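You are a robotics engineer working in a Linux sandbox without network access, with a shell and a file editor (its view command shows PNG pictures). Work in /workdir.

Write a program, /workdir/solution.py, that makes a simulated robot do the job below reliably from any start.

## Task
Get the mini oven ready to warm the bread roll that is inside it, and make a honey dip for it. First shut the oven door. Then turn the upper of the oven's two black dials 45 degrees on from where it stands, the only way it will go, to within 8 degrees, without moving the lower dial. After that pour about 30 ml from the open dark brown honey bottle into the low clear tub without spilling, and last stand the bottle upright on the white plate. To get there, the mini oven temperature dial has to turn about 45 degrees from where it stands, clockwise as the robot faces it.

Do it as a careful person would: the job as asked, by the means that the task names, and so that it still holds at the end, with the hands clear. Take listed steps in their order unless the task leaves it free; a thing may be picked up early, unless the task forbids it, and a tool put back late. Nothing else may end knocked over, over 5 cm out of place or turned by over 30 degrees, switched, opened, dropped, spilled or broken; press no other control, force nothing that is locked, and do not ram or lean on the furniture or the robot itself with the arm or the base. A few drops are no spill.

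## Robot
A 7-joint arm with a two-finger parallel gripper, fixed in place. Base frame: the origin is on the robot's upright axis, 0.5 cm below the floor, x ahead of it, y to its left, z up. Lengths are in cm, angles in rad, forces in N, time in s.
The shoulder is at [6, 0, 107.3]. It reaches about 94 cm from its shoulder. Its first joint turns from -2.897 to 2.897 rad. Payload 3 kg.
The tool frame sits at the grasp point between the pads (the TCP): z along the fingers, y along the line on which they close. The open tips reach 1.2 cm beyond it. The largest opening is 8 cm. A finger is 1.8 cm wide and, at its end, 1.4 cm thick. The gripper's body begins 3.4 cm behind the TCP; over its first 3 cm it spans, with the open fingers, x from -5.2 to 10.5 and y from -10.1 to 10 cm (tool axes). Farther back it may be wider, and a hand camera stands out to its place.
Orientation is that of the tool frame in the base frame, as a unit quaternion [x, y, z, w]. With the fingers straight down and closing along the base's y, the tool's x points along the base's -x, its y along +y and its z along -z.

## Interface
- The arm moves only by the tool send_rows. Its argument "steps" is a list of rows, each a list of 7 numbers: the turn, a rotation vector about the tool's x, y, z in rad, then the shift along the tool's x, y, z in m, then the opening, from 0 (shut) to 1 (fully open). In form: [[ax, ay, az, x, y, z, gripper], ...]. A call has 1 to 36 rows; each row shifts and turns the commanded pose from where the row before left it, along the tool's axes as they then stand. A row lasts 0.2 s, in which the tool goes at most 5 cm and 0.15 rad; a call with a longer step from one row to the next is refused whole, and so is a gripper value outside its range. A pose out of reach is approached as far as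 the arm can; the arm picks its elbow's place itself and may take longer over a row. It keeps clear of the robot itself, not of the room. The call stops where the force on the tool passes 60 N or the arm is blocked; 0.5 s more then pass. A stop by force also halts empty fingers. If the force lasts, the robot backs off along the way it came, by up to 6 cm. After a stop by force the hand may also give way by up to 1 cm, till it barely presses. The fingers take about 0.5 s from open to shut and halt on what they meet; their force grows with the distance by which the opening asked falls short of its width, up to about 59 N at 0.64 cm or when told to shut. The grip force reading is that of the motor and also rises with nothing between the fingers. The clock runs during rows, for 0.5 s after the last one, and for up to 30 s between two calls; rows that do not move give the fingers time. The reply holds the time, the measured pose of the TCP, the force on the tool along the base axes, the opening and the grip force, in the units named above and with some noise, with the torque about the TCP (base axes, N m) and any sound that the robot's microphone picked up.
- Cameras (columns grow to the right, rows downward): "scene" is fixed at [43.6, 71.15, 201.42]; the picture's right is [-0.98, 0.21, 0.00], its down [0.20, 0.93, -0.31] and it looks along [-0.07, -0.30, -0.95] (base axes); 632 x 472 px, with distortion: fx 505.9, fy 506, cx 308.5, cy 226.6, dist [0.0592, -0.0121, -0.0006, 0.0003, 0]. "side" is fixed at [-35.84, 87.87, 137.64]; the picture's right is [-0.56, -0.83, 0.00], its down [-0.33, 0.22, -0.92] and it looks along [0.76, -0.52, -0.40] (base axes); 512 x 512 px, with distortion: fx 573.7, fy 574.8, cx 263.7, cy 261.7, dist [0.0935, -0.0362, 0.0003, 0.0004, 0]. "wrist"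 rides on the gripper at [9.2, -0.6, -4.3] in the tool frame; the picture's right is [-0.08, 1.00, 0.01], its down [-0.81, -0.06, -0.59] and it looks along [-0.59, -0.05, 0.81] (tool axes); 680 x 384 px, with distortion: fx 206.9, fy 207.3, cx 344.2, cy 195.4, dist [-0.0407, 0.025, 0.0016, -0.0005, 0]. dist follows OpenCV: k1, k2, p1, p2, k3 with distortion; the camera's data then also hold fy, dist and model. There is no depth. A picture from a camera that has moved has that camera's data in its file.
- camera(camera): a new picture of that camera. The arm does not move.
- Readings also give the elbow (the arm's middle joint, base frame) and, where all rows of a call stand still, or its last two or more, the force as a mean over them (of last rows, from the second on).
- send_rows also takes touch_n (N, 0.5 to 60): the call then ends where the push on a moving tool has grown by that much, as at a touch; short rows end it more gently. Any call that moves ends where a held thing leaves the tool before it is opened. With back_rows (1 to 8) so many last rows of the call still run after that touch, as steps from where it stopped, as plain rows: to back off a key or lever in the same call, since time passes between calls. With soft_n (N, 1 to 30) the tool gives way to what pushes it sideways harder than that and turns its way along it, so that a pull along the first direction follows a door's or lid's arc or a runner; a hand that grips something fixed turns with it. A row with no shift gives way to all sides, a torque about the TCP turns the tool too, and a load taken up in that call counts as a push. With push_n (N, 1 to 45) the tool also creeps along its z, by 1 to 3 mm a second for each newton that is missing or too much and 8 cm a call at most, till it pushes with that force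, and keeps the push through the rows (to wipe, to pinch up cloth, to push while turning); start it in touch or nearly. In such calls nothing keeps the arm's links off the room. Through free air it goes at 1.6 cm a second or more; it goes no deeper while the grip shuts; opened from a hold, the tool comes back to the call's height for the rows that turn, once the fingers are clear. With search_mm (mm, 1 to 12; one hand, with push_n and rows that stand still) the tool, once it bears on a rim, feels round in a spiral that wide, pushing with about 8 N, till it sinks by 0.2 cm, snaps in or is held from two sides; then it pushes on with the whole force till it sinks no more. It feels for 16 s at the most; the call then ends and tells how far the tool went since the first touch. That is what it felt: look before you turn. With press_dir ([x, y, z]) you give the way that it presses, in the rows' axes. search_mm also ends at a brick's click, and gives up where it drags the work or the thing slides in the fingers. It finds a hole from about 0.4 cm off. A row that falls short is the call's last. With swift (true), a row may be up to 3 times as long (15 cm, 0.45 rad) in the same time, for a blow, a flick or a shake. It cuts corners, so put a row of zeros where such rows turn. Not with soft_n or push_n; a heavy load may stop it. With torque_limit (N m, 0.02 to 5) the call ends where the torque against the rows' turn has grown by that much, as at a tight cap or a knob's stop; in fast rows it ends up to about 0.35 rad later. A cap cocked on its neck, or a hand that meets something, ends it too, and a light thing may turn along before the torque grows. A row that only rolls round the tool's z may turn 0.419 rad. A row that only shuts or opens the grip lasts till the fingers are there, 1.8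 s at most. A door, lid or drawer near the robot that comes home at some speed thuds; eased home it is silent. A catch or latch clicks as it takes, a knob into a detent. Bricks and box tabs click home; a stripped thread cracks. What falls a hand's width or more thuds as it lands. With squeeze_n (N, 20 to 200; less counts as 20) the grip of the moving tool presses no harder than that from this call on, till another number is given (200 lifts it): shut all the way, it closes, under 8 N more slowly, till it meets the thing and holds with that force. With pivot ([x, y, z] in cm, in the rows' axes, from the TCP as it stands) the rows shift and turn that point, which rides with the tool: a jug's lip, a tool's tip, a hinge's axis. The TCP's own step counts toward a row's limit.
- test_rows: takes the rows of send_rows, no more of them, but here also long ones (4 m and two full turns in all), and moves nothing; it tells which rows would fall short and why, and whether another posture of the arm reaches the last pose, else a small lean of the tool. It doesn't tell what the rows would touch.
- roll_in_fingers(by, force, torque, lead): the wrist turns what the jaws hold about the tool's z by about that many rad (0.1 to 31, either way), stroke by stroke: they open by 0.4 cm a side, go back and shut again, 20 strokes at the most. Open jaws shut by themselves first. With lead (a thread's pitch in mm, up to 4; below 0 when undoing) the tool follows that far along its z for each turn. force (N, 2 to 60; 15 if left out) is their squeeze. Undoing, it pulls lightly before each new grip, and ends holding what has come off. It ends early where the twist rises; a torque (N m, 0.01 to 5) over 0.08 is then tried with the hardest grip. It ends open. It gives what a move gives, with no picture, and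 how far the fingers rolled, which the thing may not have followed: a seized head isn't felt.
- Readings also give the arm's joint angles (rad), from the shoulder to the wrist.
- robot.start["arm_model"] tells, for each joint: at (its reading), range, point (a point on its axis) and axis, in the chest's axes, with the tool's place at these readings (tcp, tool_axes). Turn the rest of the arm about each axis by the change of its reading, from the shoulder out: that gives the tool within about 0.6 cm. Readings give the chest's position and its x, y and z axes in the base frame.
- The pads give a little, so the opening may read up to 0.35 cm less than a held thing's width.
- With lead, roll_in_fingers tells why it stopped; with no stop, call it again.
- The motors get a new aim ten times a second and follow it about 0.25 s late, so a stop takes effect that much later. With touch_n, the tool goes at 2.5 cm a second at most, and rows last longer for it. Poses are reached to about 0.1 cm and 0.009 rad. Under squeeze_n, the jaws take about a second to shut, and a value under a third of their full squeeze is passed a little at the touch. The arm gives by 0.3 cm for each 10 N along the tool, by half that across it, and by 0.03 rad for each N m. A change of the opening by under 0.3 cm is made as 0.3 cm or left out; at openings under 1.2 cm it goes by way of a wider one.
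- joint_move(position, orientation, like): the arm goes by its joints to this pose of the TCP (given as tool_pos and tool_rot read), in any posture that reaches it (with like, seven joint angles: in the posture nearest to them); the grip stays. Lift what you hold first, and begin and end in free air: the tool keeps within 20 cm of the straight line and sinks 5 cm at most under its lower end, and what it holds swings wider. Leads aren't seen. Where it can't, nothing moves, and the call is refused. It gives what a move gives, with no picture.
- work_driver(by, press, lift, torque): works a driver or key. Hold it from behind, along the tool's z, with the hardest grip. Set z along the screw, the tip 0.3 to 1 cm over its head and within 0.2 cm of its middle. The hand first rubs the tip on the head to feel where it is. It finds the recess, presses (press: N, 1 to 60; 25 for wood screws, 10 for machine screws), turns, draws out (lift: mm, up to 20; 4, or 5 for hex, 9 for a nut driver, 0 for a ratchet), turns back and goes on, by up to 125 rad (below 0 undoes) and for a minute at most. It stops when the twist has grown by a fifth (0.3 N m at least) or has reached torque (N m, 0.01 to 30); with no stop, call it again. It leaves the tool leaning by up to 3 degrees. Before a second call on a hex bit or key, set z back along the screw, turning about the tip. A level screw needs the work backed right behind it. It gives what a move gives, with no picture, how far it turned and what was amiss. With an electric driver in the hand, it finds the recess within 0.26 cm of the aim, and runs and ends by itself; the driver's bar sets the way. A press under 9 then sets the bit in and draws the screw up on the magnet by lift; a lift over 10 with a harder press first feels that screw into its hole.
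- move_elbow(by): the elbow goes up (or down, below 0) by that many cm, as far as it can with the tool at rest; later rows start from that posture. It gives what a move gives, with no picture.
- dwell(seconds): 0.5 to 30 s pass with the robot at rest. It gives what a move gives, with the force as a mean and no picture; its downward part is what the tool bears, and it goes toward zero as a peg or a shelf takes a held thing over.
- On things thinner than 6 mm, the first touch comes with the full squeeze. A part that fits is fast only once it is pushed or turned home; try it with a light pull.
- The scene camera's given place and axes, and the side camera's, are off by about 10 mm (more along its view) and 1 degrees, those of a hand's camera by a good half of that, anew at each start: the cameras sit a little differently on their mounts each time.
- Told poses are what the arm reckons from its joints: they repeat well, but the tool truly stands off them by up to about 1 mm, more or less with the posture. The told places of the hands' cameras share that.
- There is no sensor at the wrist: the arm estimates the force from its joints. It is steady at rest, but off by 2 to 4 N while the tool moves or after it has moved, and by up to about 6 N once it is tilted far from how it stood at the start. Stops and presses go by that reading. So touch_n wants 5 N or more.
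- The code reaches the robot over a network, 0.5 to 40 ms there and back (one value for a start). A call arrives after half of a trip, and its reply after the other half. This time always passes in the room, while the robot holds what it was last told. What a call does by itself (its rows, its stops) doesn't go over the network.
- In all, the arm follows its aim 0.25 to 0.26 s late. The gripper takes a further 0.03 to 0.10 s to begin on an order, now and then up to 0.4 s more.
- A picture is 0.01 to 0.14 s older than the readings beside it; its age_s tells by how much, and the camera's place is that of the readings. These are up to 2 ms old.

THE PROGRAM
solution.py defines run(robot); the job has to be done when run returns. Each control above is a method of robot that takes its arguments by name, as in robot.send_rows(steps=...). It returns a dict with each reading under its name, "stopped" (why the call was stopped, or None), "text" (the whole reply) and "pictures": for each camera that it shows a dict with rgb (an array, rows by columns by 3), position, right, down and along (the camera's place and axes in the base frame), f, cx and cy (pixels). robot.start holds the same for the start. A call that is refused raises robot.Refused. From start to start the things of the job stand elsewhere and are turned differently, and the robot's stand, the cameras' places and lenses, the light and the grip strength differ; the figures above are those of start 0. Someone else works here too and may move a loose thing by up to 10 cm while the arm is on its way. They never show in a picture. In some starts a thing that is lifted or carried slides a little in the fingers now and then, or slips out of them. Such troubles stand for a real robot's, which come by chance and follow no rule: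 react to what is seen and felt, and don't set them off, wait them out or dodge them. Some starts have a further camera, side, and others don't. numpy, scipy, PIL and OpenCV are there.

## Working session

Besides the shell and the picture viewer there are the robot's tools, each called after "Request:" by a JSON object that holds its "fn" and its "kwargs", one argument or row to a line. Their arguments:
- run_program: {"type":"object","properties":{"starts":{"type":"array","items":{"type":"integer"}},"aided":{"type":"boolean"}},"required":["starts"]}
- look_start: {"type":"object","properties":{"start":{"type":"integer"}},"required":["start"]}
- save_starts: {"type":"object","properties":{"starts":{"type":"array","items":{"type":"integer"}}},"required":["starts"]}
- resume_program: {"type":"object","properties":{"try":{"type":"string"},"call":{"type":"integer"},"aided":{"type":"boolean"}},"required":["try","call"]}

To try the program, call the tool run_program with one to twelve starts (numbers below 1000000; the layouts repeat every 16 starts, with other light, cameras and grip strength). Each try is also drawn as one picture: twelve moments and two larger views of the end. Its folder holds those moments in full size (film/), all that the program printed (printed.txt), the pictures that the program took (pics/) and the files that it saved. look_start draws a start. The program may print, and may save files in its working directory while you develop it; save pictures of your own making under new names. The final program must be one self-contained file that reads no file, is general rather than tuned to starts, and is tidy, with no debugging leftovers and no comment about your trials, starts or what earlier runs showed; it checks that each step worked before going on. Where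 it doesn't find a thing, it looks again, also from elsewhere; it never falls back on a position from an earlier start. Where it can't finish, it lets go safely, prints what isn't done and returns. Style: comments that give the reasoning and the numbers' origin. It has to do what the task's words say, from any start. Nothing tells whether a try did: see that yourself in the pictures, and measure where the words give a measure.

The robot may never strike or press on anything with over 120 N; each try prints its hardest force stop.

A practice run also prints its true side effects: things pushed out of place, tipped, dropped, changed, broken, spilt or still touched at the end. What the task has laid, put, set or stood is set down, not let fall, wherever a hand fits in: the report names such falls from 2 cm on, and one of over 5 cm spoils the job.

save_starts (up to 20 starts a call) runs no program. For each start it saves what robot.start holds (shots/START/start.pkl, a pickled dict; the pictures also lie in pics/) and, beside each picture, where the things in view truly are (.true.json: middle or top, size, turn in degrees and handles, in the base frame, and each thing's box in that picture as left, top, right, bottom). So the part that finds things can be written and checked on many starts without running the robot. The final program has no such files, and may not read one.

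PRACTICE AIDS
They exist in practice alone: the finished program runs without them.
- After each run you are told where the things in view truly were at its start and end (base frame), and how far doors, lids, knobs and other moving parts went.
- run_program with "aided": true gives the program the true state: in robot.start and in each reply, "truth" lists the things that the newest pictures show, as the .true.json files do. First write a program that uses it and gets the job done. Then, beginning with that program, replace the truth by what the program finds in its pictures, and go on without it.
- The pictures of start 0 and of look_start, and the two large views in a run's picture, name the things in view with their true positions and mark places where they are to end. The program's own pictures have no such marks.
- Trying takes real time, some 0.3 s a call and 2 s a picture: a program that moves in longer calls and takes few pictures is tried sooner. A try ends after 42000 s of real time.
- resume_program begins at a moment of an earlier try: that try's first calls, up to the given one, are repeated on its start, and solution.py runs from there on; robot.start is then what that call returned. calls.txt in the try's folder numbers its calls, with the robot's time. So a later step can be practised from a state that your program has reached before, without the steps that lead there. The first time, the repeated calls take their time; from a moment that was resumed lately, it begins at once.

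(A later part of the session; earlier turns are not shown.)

Request:
{"fn": "run_program", "kwargs": {
  "starts": [3,8,14,99,103,112,119,121,122,123,124,125],
  "aided": true
}}

```text
start 3: the program ran to its end; ended at 321 s after 196 calls; force stops 0; side effects: none; picture: runs/017_start3/film.png
truly, at the start (base frame, cm): mini oven door middle [57.8, 34.2, 86.6], turned to 88.0 degrees (shut 0.0, open 88.0); mini oven temperature dial middle [69.6, 12.8, 103.3], turned to -0.0 degrees (shut 0.0, open 270.0); honey bottle middle [64.8, 4.7, 92.9], turned -140.0 degrees; portion tub middle [62.2, -11.1, 91.0], turned -86.0 degrees; side plate middle [72.3, -33.1, 89.0], turned 81.0 degrees; mini oven timer dial middle [69.6, 12.8, 93.4], turned to -0.0 degrees (shut 0.0, open 270.0)
truly, at the end (base frame, cm): mini oven door middle [69.9, 34.9, 98.4], turned to -0.0 degrees (shut 0.0, open 88.0); mini oven temperature dial middle [69.6, 12.8, 103.3], turned to 44.7 degrees (shut 0.0, open 270.0); honey bottle middle [72.1, -32.7, 97.4], turned -171.0 degrees; portion tub middle [62.2, -11.1, 91.0], turned -86.0 degrees; side plate middle [72.3, -33.1, 89.0], turned 81.0 degrees; mini oven timer dial middle [69.6, 12.8, 93.4], turned to -0.0 degrees (shut 0.0, open 270.0); toaster cancel button middle [73.8, -9.1, 91.6], slid to -0.0 (shut 0.0, open 0.2); toaster browning dial middle [73.8, -15.3, 91.6], turned to 100.0 degrees (shut 0.0, open 250.0); toaster lever middle [85.1, -11.6, 100.2], slid to -0.0 (shut 0.0, open 7.4); toaster middle [88.4, -11.4, 97.2], turned -87.0 degrees
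truly, parts that move: mini oven door turns from 0 (shut) to 88 (open) degrees: 88 at the start, -0 to 88 on the way, -0 at the end; mini oven temperature dial turns from 0 (shut) to 270 (open) degrees: -0 at the start, -0 to 44.7 on the way, 44.7 at the end; mini oven timer dial turns from 0 (shut) to 270 (open) degrees: -0 at the start, -0 to -0 on the way, -0 at the end; toaster browning dial turns from 0 (shut) to 250 (open) degrees: 100 at the start, 100 to 100 on the way, 100 at the end; toaster lever slides from 0 (shut) to 74 (open) mm: -0 at the start, -0 to -0 on the way, -0 at the end; toaster cancel button slides from 0 (shut) to 2 (open) mm: -0 at the start, -0 to -0 on the way, -0 at the end; kitchen timer dial turns from 0 (shut) to 355 (open) degrees: 0 at the start, 0 to 0 on the way, 0 at the end
ml 30.3
SLIP 243.0 stopped in row 8: the held thing left the tool; the commanded pose is now the measured one 0.0 [ -0.12 -11.71   5.99]
MISS find_plate 67

start 8: the program ran to its end; ended at 270 s after 178 calls; force stops 0; side effects: none; picture: runs/017_start8/film.png
truly, at the start (base frame, cm): mini oven door middle [10.7, 66.2, 84.3], turned to 88.0 degrees (shut 0.0, open 88.0); mini oven temperature dial middle [33.9, 60.7, 100.5], turned to -0.0 degrees (shut 0.0, open 270.0); honey bottle middle [35.9, 51.2, 90.3], turned 42.0 degrees; portion tub middle [52.5, 40.5, 88.5], turned -16.0 degrees; side plate middle [70.2, 32.2, 86.5], turned 154.0 degrees; mini oven timer dial middle [33.9, 60.7, 90.8], turned to -0.0 degrees (shut 0.0, open 270.0)
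truly, at the end (base frame, cm): mini oven door middle [18.1, 75.3, 95.7], turned to -0.0 degrees (shut 0.0, open 88.0); mini oven temperature dial middle [33.9, 60.7, 100.5], turned to 44.4 degrees (shut 0.0, open 270.0); honey bottle middle [70.2, 32.2, 94.8], turned 6.0 degrees; portion tub middle [52.5, 40.5, 88.5], turned -16.0 degrees; side plate middle [70.2, 32.2, 86.5], turned 154.0 degrees; toaster cancel button middle [52.6, 49.3, 89.2], slid to -0.0 (shut 0.0, open 0.2); toaster browning dial middle [56.8, 45.3, 89.2], turned to 100.0 degrees (shut 0.0, open 250.0); mini oven timer dial middle [33.9, 60.7, 90.8], turned to -0.0 degrees (shut 0.0, open 270.0); toaster lever middle [61.7, 55.9, 97.8], slid to -0.0 (shut 0.0, open 7.4); toaster middle [63.8, 58.4, 94.7], turned -39.0 degrees
truly, parts that move: mini oven door turns from 0 (shut) to 88 (open) degrees: 88 at the start, -0 to 88 on the way, -0 at the end; mini oven temperature dial turns from 0 (shut) to 270 (open) degrees: -0 at the start, -0 to 44.4 on the way, 44.4 at the end; mini oven timer dial turns from 0 (shut) to 270 (open) degrees: -0 at the start, -0 to -0 on the way, -0 at the end; toaster browning dial turns from 0 (shut) to 250 (open) degrees: 100 at the start, 100 to 100 on the way, 100 at the end; toaster lever slides from 0 (shut) to 74 (open) mm: -0 at the start, -0 to -0 on the way, -0 at the end; toaster cancel button slides from 0 (shut) to 2 (open) mm: -0 at the start, -0 to -0 on the way, -0 at the end; kitchen timer dial turns from 0 (shut) to 355 (open) degrees: 0 at the start, 0 to 0 on the way, 0 at the end
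ml 28.8
MISS find_plate 58

start 14: the program ran to its end; ended at 267 s after 165 calls; force stops 0; side effects: none; picture: runs/017_start14/film.png
truly, at the start (base frame, cm): mini oven door middle [16.0, 67.7, 84.9], turned to 88.0 degrees (shut 0.0, open 88.0); mini oven temperature dial middle [38.9, 60.8, 101.2], turned to 0.0 degrees (shut 0.0, open 270.0); honey bottle middle [42.6, 53.5, 91.0], turned 55.0 degrees; portion tub middle [52.2, 39.4, 89.1], turned 33.0 degrees; side plate middle [67.7, 24.6, 87.1], turned 60.0 degrees; mini oven timer dial middle [38.9, 60.8, 91.5], turned to -0.0 degrees (shut 0.0, open 270.0)
truly, at the end (base frame, cm): mini oven door middle [24.0, 76.4, 96.4], turned to -0.0 degrees (shut 0.0, open 88.0); mini oven temperature dial middle [38.9, 60.8, 101.2], turned to 45.0 degrees (shut 0.0, open 270.0); honey bottle middle [67.6, 24.7, 95.4], turned -13.0 degrees; portion tub middle [52.2, 39.4, 89.1], turned 33.0 degrees; side plate middle [67.8, 24.6, 87.1], turned 60.0 degrees; mini oven timer dial middle [38.9, 60.8, 91.5], turned to -0.0 degrees (shut 0.0, open 270.0); toaster cancel button middle [57.2, 48.7, 90.1], slid to -0.0 (shut 0.0, open 0.2); toaster browning dial middle [61.4, 44.2, 90.1], turned to 100.0 degrees (shut 0.0, open 250.0); toaster lever middle [66.5, 54.3, 99.3], slid to -0.0 (shut 0.0, open 7.9); toaster middle [68.6, 56.6, 96.1], turned -43.0 degrees
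truly, parts that move: mini oven door turns from 0 (shut) to 88 (open) degrees: 88 at the start, -0 to 88 on the way, -0 at the end; mini oven temperature dial turns from 0 (shut) to 270 (open) degrees: 0 at the start, 0 to 45 on the way, 45 at the end; mini oven timer dial turns from 0 (shut) to 270 (open) degrees: -0 at the start, -0 to -0 on the way, -0 at the end; toaster browning dial turns from 0 (shut) to 250 (open) degrees: 100 at the start, 100 to 100 on the way, 100 at the end; toaster cancel button slides from 0 (shut) to 2 (open) mm: -0 at the start, -0 to -0 on the way, -0 at the end; toaster lever slides from 0 (shut) to 79 (open) mm: -0 at the start, -0 to -0 on the way, -0 at the end; kitchen timer dial turns from 0 (shut) to 355 (open) degrees: 0 at the start, 0 to 0 on the way, 0 at the end
ml 30.5

start 99: the program ran to its end; ended at 267 s after 159 calls; force stops 0; side effects: none; picture: runs/017_start99/film.png
truly, at the start (base frame, cm): mini oven door middle [57.8, 34.2, 86.6], turned to 88.0 degrees (shut 0.0, open 88.0); mini oven temperature dial middle [69.6, 12.8, 103.3], turned to -0.0 degrees (shut 0.0, open 270.0); honey bottle middle [64.8, 4.7, 92.9], turned -140.0 degrees; portion tub middle [62.2, -11.1, 91.0], turned -86.0 degrees; side plate middle [72.3, -33.1, 89.0], turned 81.0 degrees; mini oven timer dial middle [69.6, 12.8, 93.4], turned to -0.0 degrees (shut 0.0, open 270.0)
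truly, at the end (base frame, cm): mini oven door middle [69.9, 34.9, 98.4], turned to -0.0 degrees (shut 0.0, open 88.0); mini oven temperature dial middle [69.6, 12.8, 103.3], turned to 44.9 degrees (shut 0.0, open 270.0); honey bottle middle [72.6, -33.1, 97.4], turned 171.0 degrees; portion tub middle [62.2, -11.1, 91.0], turned -86.0 degrees; side plate middle [72.3, -33.1, 89.0], turned 81.0 degrees; mini oven timer dial middle [69.6, 12.8, 93.4], turned to -0.0 degrees (shut 0.0, open 270.0); toaster cancel button middle [73.8, -9.1, 91.6], slid to -0.0 (shut 0.0, open 0.2); toaster browning dial middle [73.8, -15.3, 91.6], turned to 100.0 degrees (shut 0.0, open 250.0); toaster lever middle [85.1, -11.6, 100.2], slid to -0.0 (shut 0.0, open 7.4); toaster middle [88.4, -11.4, 97.2], turned -87.0 degrees
truly, parts that move: mini oven door turns from 0 (shut) to 88 (open) degrees: 88 at the start, -0 to 88 on the way, -0 at the end; mini oven temperature dial turns from 0 (shut) to 270 (open) degrees: -0 at the start, -0 to 44.9 on the way, 44.9 at the end; mini oven timer dial turns from 0 (shut) to 270 (open) degrees: -0 at the start, -0 to -0 on the way, -0 at the end; toaster browning dial turns from 0 (shut) to 250 (open) degrees: 100 at the start, 100 to 100 on the way, 100 at the end; toaster cancel button slides from 0 (shut) to 2 (open) mm: -0 at the start, -0 to -0 on the way, -0 at the end; toaster lever slides from 0 (shut) to 74 (open) mm: -0 at the start, -0 to -0 on the way, -0 at the end; kitchen timer dial turns from 0 (shut) to 355 (open) degrees: 0 at the start, 0 to 0 on the way, 0 at the end
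ml 29.0

start 103: the program ran to its end; ended at 317 s after 209 calls; force stops 0; side effects: none; picture: runs/017_start103/film.png
truly, at the start (base frame, cm): mini oven door middle [34.1, 64.7, 88.7], turned to 88.0 degrees (shut 0.0, open 88.0); mini oven temperature dial middle [45.3, 42.1, 105.8], turned to 0.0 degrees (shut 0.0, open 270.0); honey bottle middle [49.9, 33.9, 95.1], turned 27.0 degrees; portion tub middle [37.6, 14.1, 93.2], turned 91.0 degrees; side plate middle [48.2, -6.8, 91.1], turned -79.0 degrees; toaster lever middle [60.2, 16.3, 104.2], slid to -0.0 (shut 0.0, open 8.5); toaster middle [63.4, 16.3, 100.7], turned -90.0 degrees; toaster cancel button middle [49.1, 19.3, 94.3], slid to -0.0 (shut 0.0, open 0.2); toaster browning dial middle [48.8, 13.1, 94.3], turned to 100.0 degrees (shut 0.0, open 250.0); mini oven timer dial middle [45.3, 42.1, 95.7], turned to -0.0 degrees (shut 0.0, open 270.0)
truly, at the end (base frame, cm): mini oven door middle [46.6, 64.8, 100.8], turned to -0.0 degrees (shut 0.0, open 88.0); mini oven temperature dial middle [45.3, 42.1, 105.8], turned to 44.7 degrees (shut 0.0, open 270.0); honey bottle middle [47.9, -6.7, 99.8], turned -60.0 degrees; portion tub middle [37.6, 14.1, 93.2], turned 91.0 degrees; side plate middle [48.2, -6.8, 91.1], turned -79.0 degrees; mini oven timer dial middle [45.3, 42.1, 95.7], turned to -0.0 degrees (shut 0.0, open 270.0); toaster cancel button middle [49.1, 19.3, 94.3], slid to -0.0 (shut 0.0, open 0.2); toaster browning dial middle [48.8, 13.1, 94.3], turned to 100.0 degrees (shut 0.0, open 250.0); toaster lever middle [60.2, 16.3, 104.2], slid to -0.0 (shut 0.0, open 8.5); toaster middle [63.4, 16.3, 100.7], turned -90.0 degrees
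truly, parts that move: mini oven door turns from 0 (shut) to 88 (open) degrees: 88 at the start, -0 to 88 on the way, -0 at the end; mini oven temperature dial turns from 0 (shut) to 270 (open) degrees: 0 at the start, 0 to 44.7 on the way, 44.7 at the end; toaster lever slides from 0 (shut) to 85 (open) mm: -0 at the start, -0 to -0 on the way, -0 at the end; toaster cancel button slides from 0 (shut) to 2 (open) mm: -0 at the start, -0 to -0 on the way, -0 at the end; toaster browning dial turns from 0 (shut) to 250 (open) degrees: 100 at the start, 100 to 100 on the way, 100 at the end; mini oven timer dial turns from 0 (shut) to 270 (open) degrees: -0 at the start, -0 to -0 on the way, -0 at the end; kitchen timer dial turns from 0 (shut) to 355 (open) degrees: 0 at the start, 0 to 0 on the way, 0 at the end
SLIP 65.3 stopped in row 12: the held thing left the tool; the commanded pose is now the measured one 0.0 [ 26.62 -11.59  -0.15]
ml 31.0
SLIP 255.5 stopped in row 7: the held thing left the tool; the commanded pose is now the measured one 0.0 [ -0.   -11.76   4.37]
MISS find_plate 73

start 112: the program ran to its end; ended at 269 s after 171 calls; force stops 0; side effects: none; picture: runs/017_start112/film.png
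truly, at the start (base frame, cm): mini oven door middle [15.4, 68.9, 88.3], turned to 88.0 degrees (shut 0.0, open 88.0); mini oven temperature dial middle [39.2, 60.8, 105.3], turned to -0.0 degrees (shut 0.0, open 270.0); honey bottle middle [38.0, 50.1, 94.7], turned 160.0 degrees; portion tub middle [48.6, 38.8, 92.7], turned -37.0 degrees; side plate middle [76.9, 29.1, 90.7], turned 52.0 degrees
truly, at the end (base frame, cm): mini oven door middle [24.1, 77.7, 100.3], turned to -0.0 degrees (shut 0.0, open 88.0); mini oven temperature dial middle [39.2, 60.8, 105.3], turned to 45.0 degrees (shut 0.0, open 270.0); honey bottle middle [77.1, 29.0, 99.4], turned 135.0 degrees; portion tub middle [48.6, 38.8, 92.7], turned -37.0 degrees; side plate middle [77.0, 29.2, 90.7], turned 52.0 degrees; mini oven timer dial middle [39.2, 60.8, 95.2], turned to -0.0 degrees (shut 0.0, open 270.0); toaster cancel button middle [57.7, 47.1, 93.6], slid to -0.0 (shut 0.0, open 0.2); toaster browning dial middle [61.6, 42.6, 93.6], turned to 100.0 degrees (shut 0.0, open 250.0); toaster lever middle [67.7, 53.1, 102.6], slid to -0.0 (shut 0.0, open 7.8); toaster middle [70.1, 55.4, 99.4], turned -45.0 degrees
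truly, parts that move: mini oven door turns from 0 (shut) to 88 (open) degrees: 88 at the start, -0 to 88 on the way, -0 at the end; mini oven temperature dial turns from 0 (shut) to 270 (open) degrees: -0 at the start, -0 to 45 on the way, 45 at the end; mini oven timer dial turns from 0 (shut) to 270 (open) degrees: -0 at the start, -0 to -0 on the way, -0 at the end; toaster browning dial turns from 0 (shut) to 250 (open) degrees: 100 at the start, 100 to 100 on the way, 100 at the end; toaster lever slides from 0 (shut) to 78 (open) mm: -0 at the start, -0 to -0 on the way, -0 at the end; toaster cancel button slides from 0 (shut) to 2 (open) mm: -0 at the start, -0 to -0 on the way, -0 at the end; kitchen timer dial turns from 0 (shut) to 355 (open) degrees: 0 at the start, 0 to 0 on the way, 0 at the end
ml 33.4

start 119: the program ran to its end; ended at 70 s after 30 calls; force stops 0; side effects: none; picture: runs/017_start119/film.png
truly, at the start (base frame, cm): mini oven door middle [34.1, 64.7, 88.7], turned to 88.0 degrees (shut 0.0, open 88.0); mini oven temperature dial middle [45.3, 42.1, 105.8], turned to -0.0 degrees (shut 0.0, open 270.0); honey bottle middle [49.9, 33.9, 95.1], turned 27.0 degrees; portion tub middle [37.6, 14.1, 93.2], turned 91.0 degrees; side plate middle [48.2, -6.8, 91.1], turned -79.0 degrees; toaster lever middle [60.2, 16.3, 104.2], slid to -0.0 (shut 0.0, open 8.5); toaster cancel button middle [49.1, 19.3, 94.3], slid to -0.0 (shut 0.0, open 0.2); toaster browning dial middle [48.8, 13.1, 94.3], turned to 100.0 degrees (shut 0.0, open 250.0); toaster middle [63.4, 16.3, 100.7], turned -90.0 degrees; mini oven timer dial middle [45.3, 42.1, 95.7], turned to -0.0 degrees (shut 0.0, open 270.0)
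truly, at the end (base frame, cm): mini oven door middle [46.6, 64.8, 100.8], turned to -0.0 degrees (shut 0.0, open 88.0); mini oven temperature dial middle [45.3, 42.1, 105.8], turned to -0.0 degrees (shut 0.0, open 270.0); honey bottle middle [49.9, 33.9, 95.1], turned 27.0 degrees; portion tub middle [37.6, 14.1, 93.2], turned 91.0 degrees; side plate middle [48.2, -6.8, 91.1], turned -79.0 degrees; mini oven timer dial middle [45.3, 42.1, 95.7], turned to -0.0 degrees (shut 0.0, open 270.0)
truly, parts that move: mini oven door turns from 0 (shut) to 88 (open) degrees: 88 at the start, -0 to 88 on the way, -0 at the end; mini oven temperature dial turns from 0 (shut) to 270 (open) degrees: -0 at the start, -0 to -0 on the way, -0 at the end; toaster lever slides from 0 (shut) to 85 (open) mm: -0 at the start, -0 to -0 on the way, -0 at the end; toaster cancel button slides from 0 (shut) to 2 (open) mm: -0 at the start, -0 to -0 on the way, -0 at the end; toaster browning dial turns from 0 (shut) to 250 (open) degrees: 100 at the start, 100 to 100 on the way, 100 at the end; mini oven timer dial turns from 0 (shut) to 270 (open) degrees: -0 at the start, -0 to -0 on the way, -0 at the end
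Stopped: the arm has no clear way to the bottle. Not done: turn the upper dial, pour the honey, stand the bottle on the plate.

start 121: the program ran to its end; ended at 267 s after 169 calls; force stops 0; side effects: none; picture: runs/017_start121/film.png
truly, at the start (base frame, cm): mini oven door middle [21.4, 66.8, 86.1], turned to 88.0 degrees (shut 0.0, open 88.0); mini oven temperature dial middle [43.5, 56.4, 102.7], turned to 0.0 degrees (shut 0.0, open 270.0); honey bottle middle [39.1, 47.8, 92.3], turned -80.0 degrees; portion tub middle [56.0, 25.2, 90.4], turned -23.0 degrees; side plate middle [73.6, 19.6, 88.4], turned 119.0 degrees
truly, at the end (base frame, cm): mini oven door middle [30.8, 74.4, 97.8], turned to -0.0 degrees (shut 0.0, open 88.0); mini oven temperature dial middle [43.5, 56.4, 102.7], turned to 44.9 degrees (shut 0.0, open 270.0); honey bottle middle [73.5, 19.5, 96.8], turned -104.0 degrees; portion tub middle [56.0, 25.2, 90.4], turned -23.0 degrees; side plate middle [73.5, 19.6, 88.4], turned 119.0 degrees; toaster cancel button middle [62.1, 41.6, 91.4], slid to -0.0 (shut 0.0, open 0.2); toaster browning dial middle [65.9, 36.4, 91.4], turned to 100.0 degrees (shut 0.0, open 250.0); mini oven timer dial middle [43.5, 56.4, 92.8], turned to -0.0 degrees (shut 0.0, open 270.0); toaster lever middle [72.1, 45.6, 100.9], slid to -0.0 (shut 0.0, open 8.1); toaster middle [74.4, 47.5, 97.5], turned -51.0 degrees
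truly, parts that move: mini oven door turns from 0 (shut) to 88 (open) degrees: 88 at the start, -0 to 88 on the way, -0 at the end; mini oven temperature dial turns from 0 (shut) to 270 (open) degrees: 0 at the start, 0 to 44.9 on the way, 44.9 at the end; mini oven timer dial turns from 0 (shut) to 270 (open) degrees: -0 at the start, -0 to -0 on the way, -0 at the end; toaster browning dial turns from 0 (shut) to 250 (open) degrees: 100 at the start, 100 to 100 on the way, 100 at the end; toaster cancel button slides from 0 (shut) to 2 (open) mm: -0 at the start, -0 to -0 on the way, -0 at the end; toaster lever slides from 0 (shut) to 81 (open) mm: -0 at the start, -0 to -0 on the way, -0 at the end; kitchen timer dial turns from 0 (shut) to 355 (open) degrees: 0 at the start, 0 to 0 on the way, 0 at the end
ml 30.2

start 122: the program ran to its end; ended at 265 s after 179 calls; force stops 0; side effects: none; picture: runs/017_start122/film.png
truly, at the start (base frame, cm): mini oven door middle [18.4, 64.6, 87.1], turned to 88.0 degrees (shut 0.0, open 88.0); mini oven temperature dial middle [40.4, 54.6, 103.5], turned to 0.0 degrees (shut 0.0, open 270.0); honey bottle middle [35.1, 50.8, 93.3], turned 62.0 degrees; portion tub middle [47.1, 34.2, 89.2], turned -30.0 degrees; side plate middle [68.1, 13.4, 87.2], turned 46.0 degrees; mini oven timer dial middle [40.4, 54.6, 93.8], turned to -0.0 degrees (shut 0.0, open 270.0); toaster cancel button middle [57.3, 40.4, 89.8], slid to -0.0 (shut 0.0, open 0.2); toaster lever middle [67.1, 44.6, 98.1], slid to -0.0 (shut 0.0, open 7.2)
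truly, at the end (base frame, cm): mini oven door middle [27.6, 72.2, 98.7], turned to -0.0 degrees (shut 0.0, open 88.0); mini oven temperature dial middle [40.4, 54.6, 103.5], turned to 45.1 degrees (shut 0.0, open 270.0); honey bottle middle [68.1, 13.6, 95.5], turned 1.0 degrees; portion tub middle [47.1, 34.2, 89.2], turned -30.0 degrees; side plate middle [68.1, 13.4, 87.2], turned 46.0 degrees; mini oven timer dial middle [40.4, 54.6, 93.8], turned to -0.0 degrees (shut 0.0, open 270.0); toaster cancel button middle [57.3, 40.4, 89.8], slid to -0.0 (shut 0.0, open 0.2); toaster browning dial middle [60.9, 35.6, 89.8], turned to 100.0 degrees (shut 0.0, open 250.0); toaster lever middle [67.1, 44.6, 98.1], slid to -0.0 (shut 0.0, open 7.2); toaster middle [69.4, 46.5, 95.2], turned -50.0 degrees
truly, parts that move: mini oven door turns from 0 (shut) to 88 (open) degrees: 88 at the start, -0 to 88 on the way, -0 at the end; mini oven temperature dial turns from 0 (shut) to 270 (open) degrees: 0 at the start, 0 to 45.1 on the way, 45.1 at the end; mini oven timer dial turns from 0 (shut) to 270 (open) degrees: -0 at the start, -0 to -0 on the way, -0 at the end; toaster cancel button slides from 0 (shut) to 2 (open) mm: -0 at the start, -0 to -0 on the way, -0 at the end; toaster lever slides from 0 (shut) to 72 (open) mm: -0 at the start, -0 to -0 on the way, -0 at the end; toaster browning dial turns from 0 (shut) to 250 (open) degrees: 100 at the start, 100 to 100 on the way, 100 at the end; kitchen timer dial turns from 0 (shut) to 355 (open) degrees: 0 at the start, 0 to 0 on the way, 0 at the end
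ml 29.4

start 123: the program ran to its end; ended at 288 s after 177 calls; force stops 0; side effects: none; picture: runs/017_start123/film.png
truly, at the start (base frame, cm): mini oven door middle [21.9, 63.3, 83.3], turned to 88.0 degrees (shut 0.0, open 88.0); mini oven temperature dial middle [43.5, 53.2, 99.4], turned to -0.0 degrees (shut 0.0, open 270.0); honey bottle middle [48.4, 45.0, 89.3], turned 32.0 degrees; portion tub middle [51.1, 29.8, 87.5], turned -153.0 degrees; side plate middle [75.8, 19.7, 85.5], turned -108.0 degrees; toaster cancel button middle [60.4, 38.9, 88.0], slid to -0.0 (shut 0.0, open 0.2); toaster browning dial middle [63.6, 34.5, 88.0], turned to 100.0 degrees (shut 0.0, open 250.0); mini oven timer dial middle [43.5, 53.2, 89.8], turned to -0.0 degrees (shut 0.0, open 270.0); toaster lever middle [69.7, 42.9, 96.1], slid to -0.0 (shut 0.0, open 6.9); toaster middle [72.0, 44.7, 93.2], turned -51.0 degrees
truly, at the end (base frame, cm): mini oven door middle [31.1, 70.7, 94.7], turned to -0.0 degrees (shut 0.0, open 88.0); mini oven temperature dial middle [43.5, 53.2, 99.4], turned to 45.0 degrees (shut 0.0, open 270.0); honey bottle middle [75.6, 19.8, 93.7], turned -32.0 degrees; portion tub middle [51.1, 29.8, 87.5], turned -153.0 degrees; side plate middle [75.8, 19.7, 85.5], turned -108.0 degrees; mini oven timer dial middle [43.5, 53.2, 89.8], turned to -0.0 degrees (shut 0.0, open 270.0); toaster cancel button middle [60.4, 38.9, 88.0], slid to -0.0 (shut 0.0, open 0.2); toaster browning dial middle [63.6, 34.5, 88.0], turned to 100.0 degrees (shut 0.0, open 250.0); toaster lever middle [69.7, 42.9, 96.1], slid to -0.0 (shut 0.0, open 6.9); toaster middle [72.0, 44.7, 93.2], turned -51.0 degrees; left base unit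 door middle [52.8, 22.9, 47.7], turned to 0.0 degrees (shut 0.0, open 108.0)
truly, parts that move: mini oven door turns from 0 (shut) to 88 (open) degrees: 88 at the start, -0 to 88 on the way, -0 at the end; mini oven temperature dial turns from 0 (shut) to 270 (open) degrees: -0 at the start, -0 to 45 on the way, 45 at the end; toaster cancel button slides from 0 (shut) to 2 (open) mm: -0 at the start, -0 to -0 on the way, -0 at the end; toaster browning dial turns from 0 (shut) to 250 (open) degrees: 100 at the start, 100 to 100 on the way, 100 at the end; mini oven timer dial turns from 0 (shut) to 270 (open) degrees: -0 at the start, -0 to -0 on the way, -0 at the end; toaster lever slides from 0 (shut) to 69 (open) mm: -0 at the start, -0 to -0 on the way, -0 at the end; kitchen timer dial turns from 0 (shut) to 355 (open) degrees: 0 at the start, 0 to 0 on the way, 0 at the end; left base unit door turns from 0 (shut) to 108 (open) degrees: 0 at the start, 0 to 0 on the way, 0 at the end
ml 29.6

start 124: the program ran to its end; ended at 261 s after 168 calls; force stops 0; side effects: none; picture: runs/017_start124/film.png
truly, at the start (base frame, cm): mini oven door middle [12.9, 63.3, 86.9], turned to 88.0 degrees (shut 0.0, open 88.0); mini oven temperature dial middle [35.5, 53.9, 103.6], turned to 0.0 degrees (shut 0.0, open 270.0); honey bottle middle [41.1, 47.9, 93.2], turned 111.0 degrees; portion tub middle [49.5, 28.8, 89.5], turned -105.0 degrees; side plate middle [65.8, 17.9, 87.4], turned -145.0 degrees; mini oven timer dial middle [35.5, 53.9, 93.7], turned to -0.0 degrees (shut 0.0, open 270.0)
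truly, at the end (base frame, cm): mini oven door middle [22.0, 71.4, 98.7], turned to -0.0 degrees (shut 0.0, open 88.0); mini oven temperature dial middle [35.5, 53.9, 103.6], turned to 44.7 degrees (shut 0.0, open 270.0); honey bottle middle [65.9, 18.1, 95.9], turned 20.0 degrees; portion tub middle [49.5, 28.8, 89.5], turned -105.0 degrees; side plate middle [65.8, 17.9, 87.4], turned -145.0 degrees; toaster cancel button middle [52.3, 39.1, 90.1], slid to -0.0 (shut 0.0, open 0.2); mini oven timer dial middle [35.5, 53.9, 93.7], turned to -0.0 degrees (shut 0.0, open 270.0); toaster browning dial middle [56.0, 34.5, 90.1], turned to 100.0 degrees (shut 0.0, open 250.0); toaster lever middle [62.8, 44.5, 98.5], slid to -0.0 (shut 0.0, open 7.3); toaster middle [65.3, 46.7, 95.5], turned -48.0 degrees
truly, parts that move: mini oven door turns from 0 (shut) to 88 (open) degrees: 88 at the start, -0 to 88 on the way, -0 at the end; mini oven temperature dial turns from 0 (shut) to 270 (open) degrees: 0 at the start, 0 to 44.7 on the way, 44.7 at the end; mini oven timer dial turns from 0 (shut) to 270 (open) degrees: -0 at the start, -0 to -0 on the way, -0 at the end; toaster browning dial turns from 0 (shut) to 250 (open) degrees: 100 at the start, 100 to 100 on the way, 100 at the end; toaster lever slides from 0 (shut) to 73 (open) mm: -0 at the start, -0 to -0 on the way, -0 at the end; toaster cancel button slides from 0 (shut) to 2 (open) mm: -0 at the start, -0 to -0 on the way, -0 at the end; kitchen timer dial turns from 0 (shut) to 355 (open) degrees: 0 at the start, 0 to 0 on the way, 0 at the end
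ml 33.9

start 125: the program ran to its end; ended at 293 s after 181 calls; force stops 0; side effects: none; picture: runs/017_start125/film.png
truly, at the start (base frame, cm): mini oven door middle [19.7, 63.9, 87.9], turned to 88.0 degrees (shut 0.0, open 88.0); mini oven temperature dial middle [42.2, 53.2, 104.9], turned to -0.0 degrees (shut 0.0, open 270.0); honey bottle middle [41.0, 44.5, 94.3], turned 87.0 degrees; portion tub middle [54.0, 31.4, 92.3], turned -66.0 degrees; side plate middle [76.4, 18.1, 90.3], turned -37.0 degrees
truly, at the end (base frame, cm): mini oven door middle [29.3, 71.6, 99.9], turned to -0.0 degrees (shut 0.0, open 88.0); mini oven temperature dial middle [42.2, 53.2, 104.9], turned to 45.0 degrees (shut 0.0, open 270.0); honey bottle middle [76.2, 18.4, 98.9], turned 82.0 degrees; portion tub middle [54.0, 31.4, 92.3], turned -66.0 degrees; side plate middle [76.4, 18.1, 90.3], turned -37.0 degrees; mini oven timer dial middle [42.2, 53.2, 94.8], turned to -0.0 degrees (shut 0.0, open 270.0); toaster cancel button middle [58.8, 37.3, 93.0], slid to -0.0 (shut 0.0, open 0.2); toaster browning dial middle [62.2, 32.5, 93.0], turned to 100.0 degrees (shut 0.0, open 250.0); toaster lever middle [69.5, 42.1, 101.8], slid to -0.0 (shut 0.0, open 7.6); toaster middle [72.1, 44.2, 98.7], turned -51.0 degrees
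truly, parts that move: mini oven door turns from 0 (shut) to 88 (open) degrees: 88 at the start, -0 to 88 on the way, -0 at the end; mini oven temperature dial turns from 0 (shut) to 270 (open) degrees: -0 at the start, -0 to 45 on the way, 45 at the end; mini oven timer dial turns from 0 (shut) to 270 (open) degrees: -0 at the start, -0 to -0 on the way, -0 at the end; toaster cancel button slides from 0 (shut) to 2 (open) mm: -0 at the start, -0 to -0 on the way, -0 at the end; toaster browning dial turns from 0 (shut) to 250 (open) degrees: 100 at the start, 100 to 100 on the way, 100 at the end; toaster lever slides from 0 (shut) to 76 (open) mm: -0 at the start, -0 to -0 on the way, -0 at the end; kitchen timer dial turns from 0 (shut) to 355 (open) degrees: 0 at the start, 0 to 0 on the way, 0 at the end
ml 32.4
MISS find_plate 58
```

```bash
cd /workdir && wc -l src/*.py dev/*.py | tail -40
```

```text
    55 dev/m1.py
    27 dev/m2.py
    22 dev/m3.py
     7 dev/m4.py
    12 dev/m5.py
    19 dev/m6.py
    21 dev/mkres.py
    15 dev/mont.py
    45 dev/off.py
    11 dev/p1.py
    13 dev/p2.py
    18 dev/p3.py
    12 dev/p4.py
     8 dev/p5.py
    37 dev/p6.py
    16 dev/p7.py
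     7 dev/p8.py
    18 dev/p9.py
    75 dev/plan.py
    31 dev/r1.py
    18 dev/r2.py
    11 dev/r3.py
     5 dev/s1.py
     7 dev/show.py
    18 dev/tab.py
    19 dev/tubs.py
    10 dev/tubs2.py
    10 dev/v1.py
     5 dev/v10.py
    10 dev/v2.py
    24 dev/v3.py
    10 dev/v4.py
    55 dev/v5.py
    12 dev/v6.py
     6 dev/v7.py
    13 dev/v8.py
     5 dev/v9.py
    20 dev/why.py
    24 dev/xa.py
  3064 total
```

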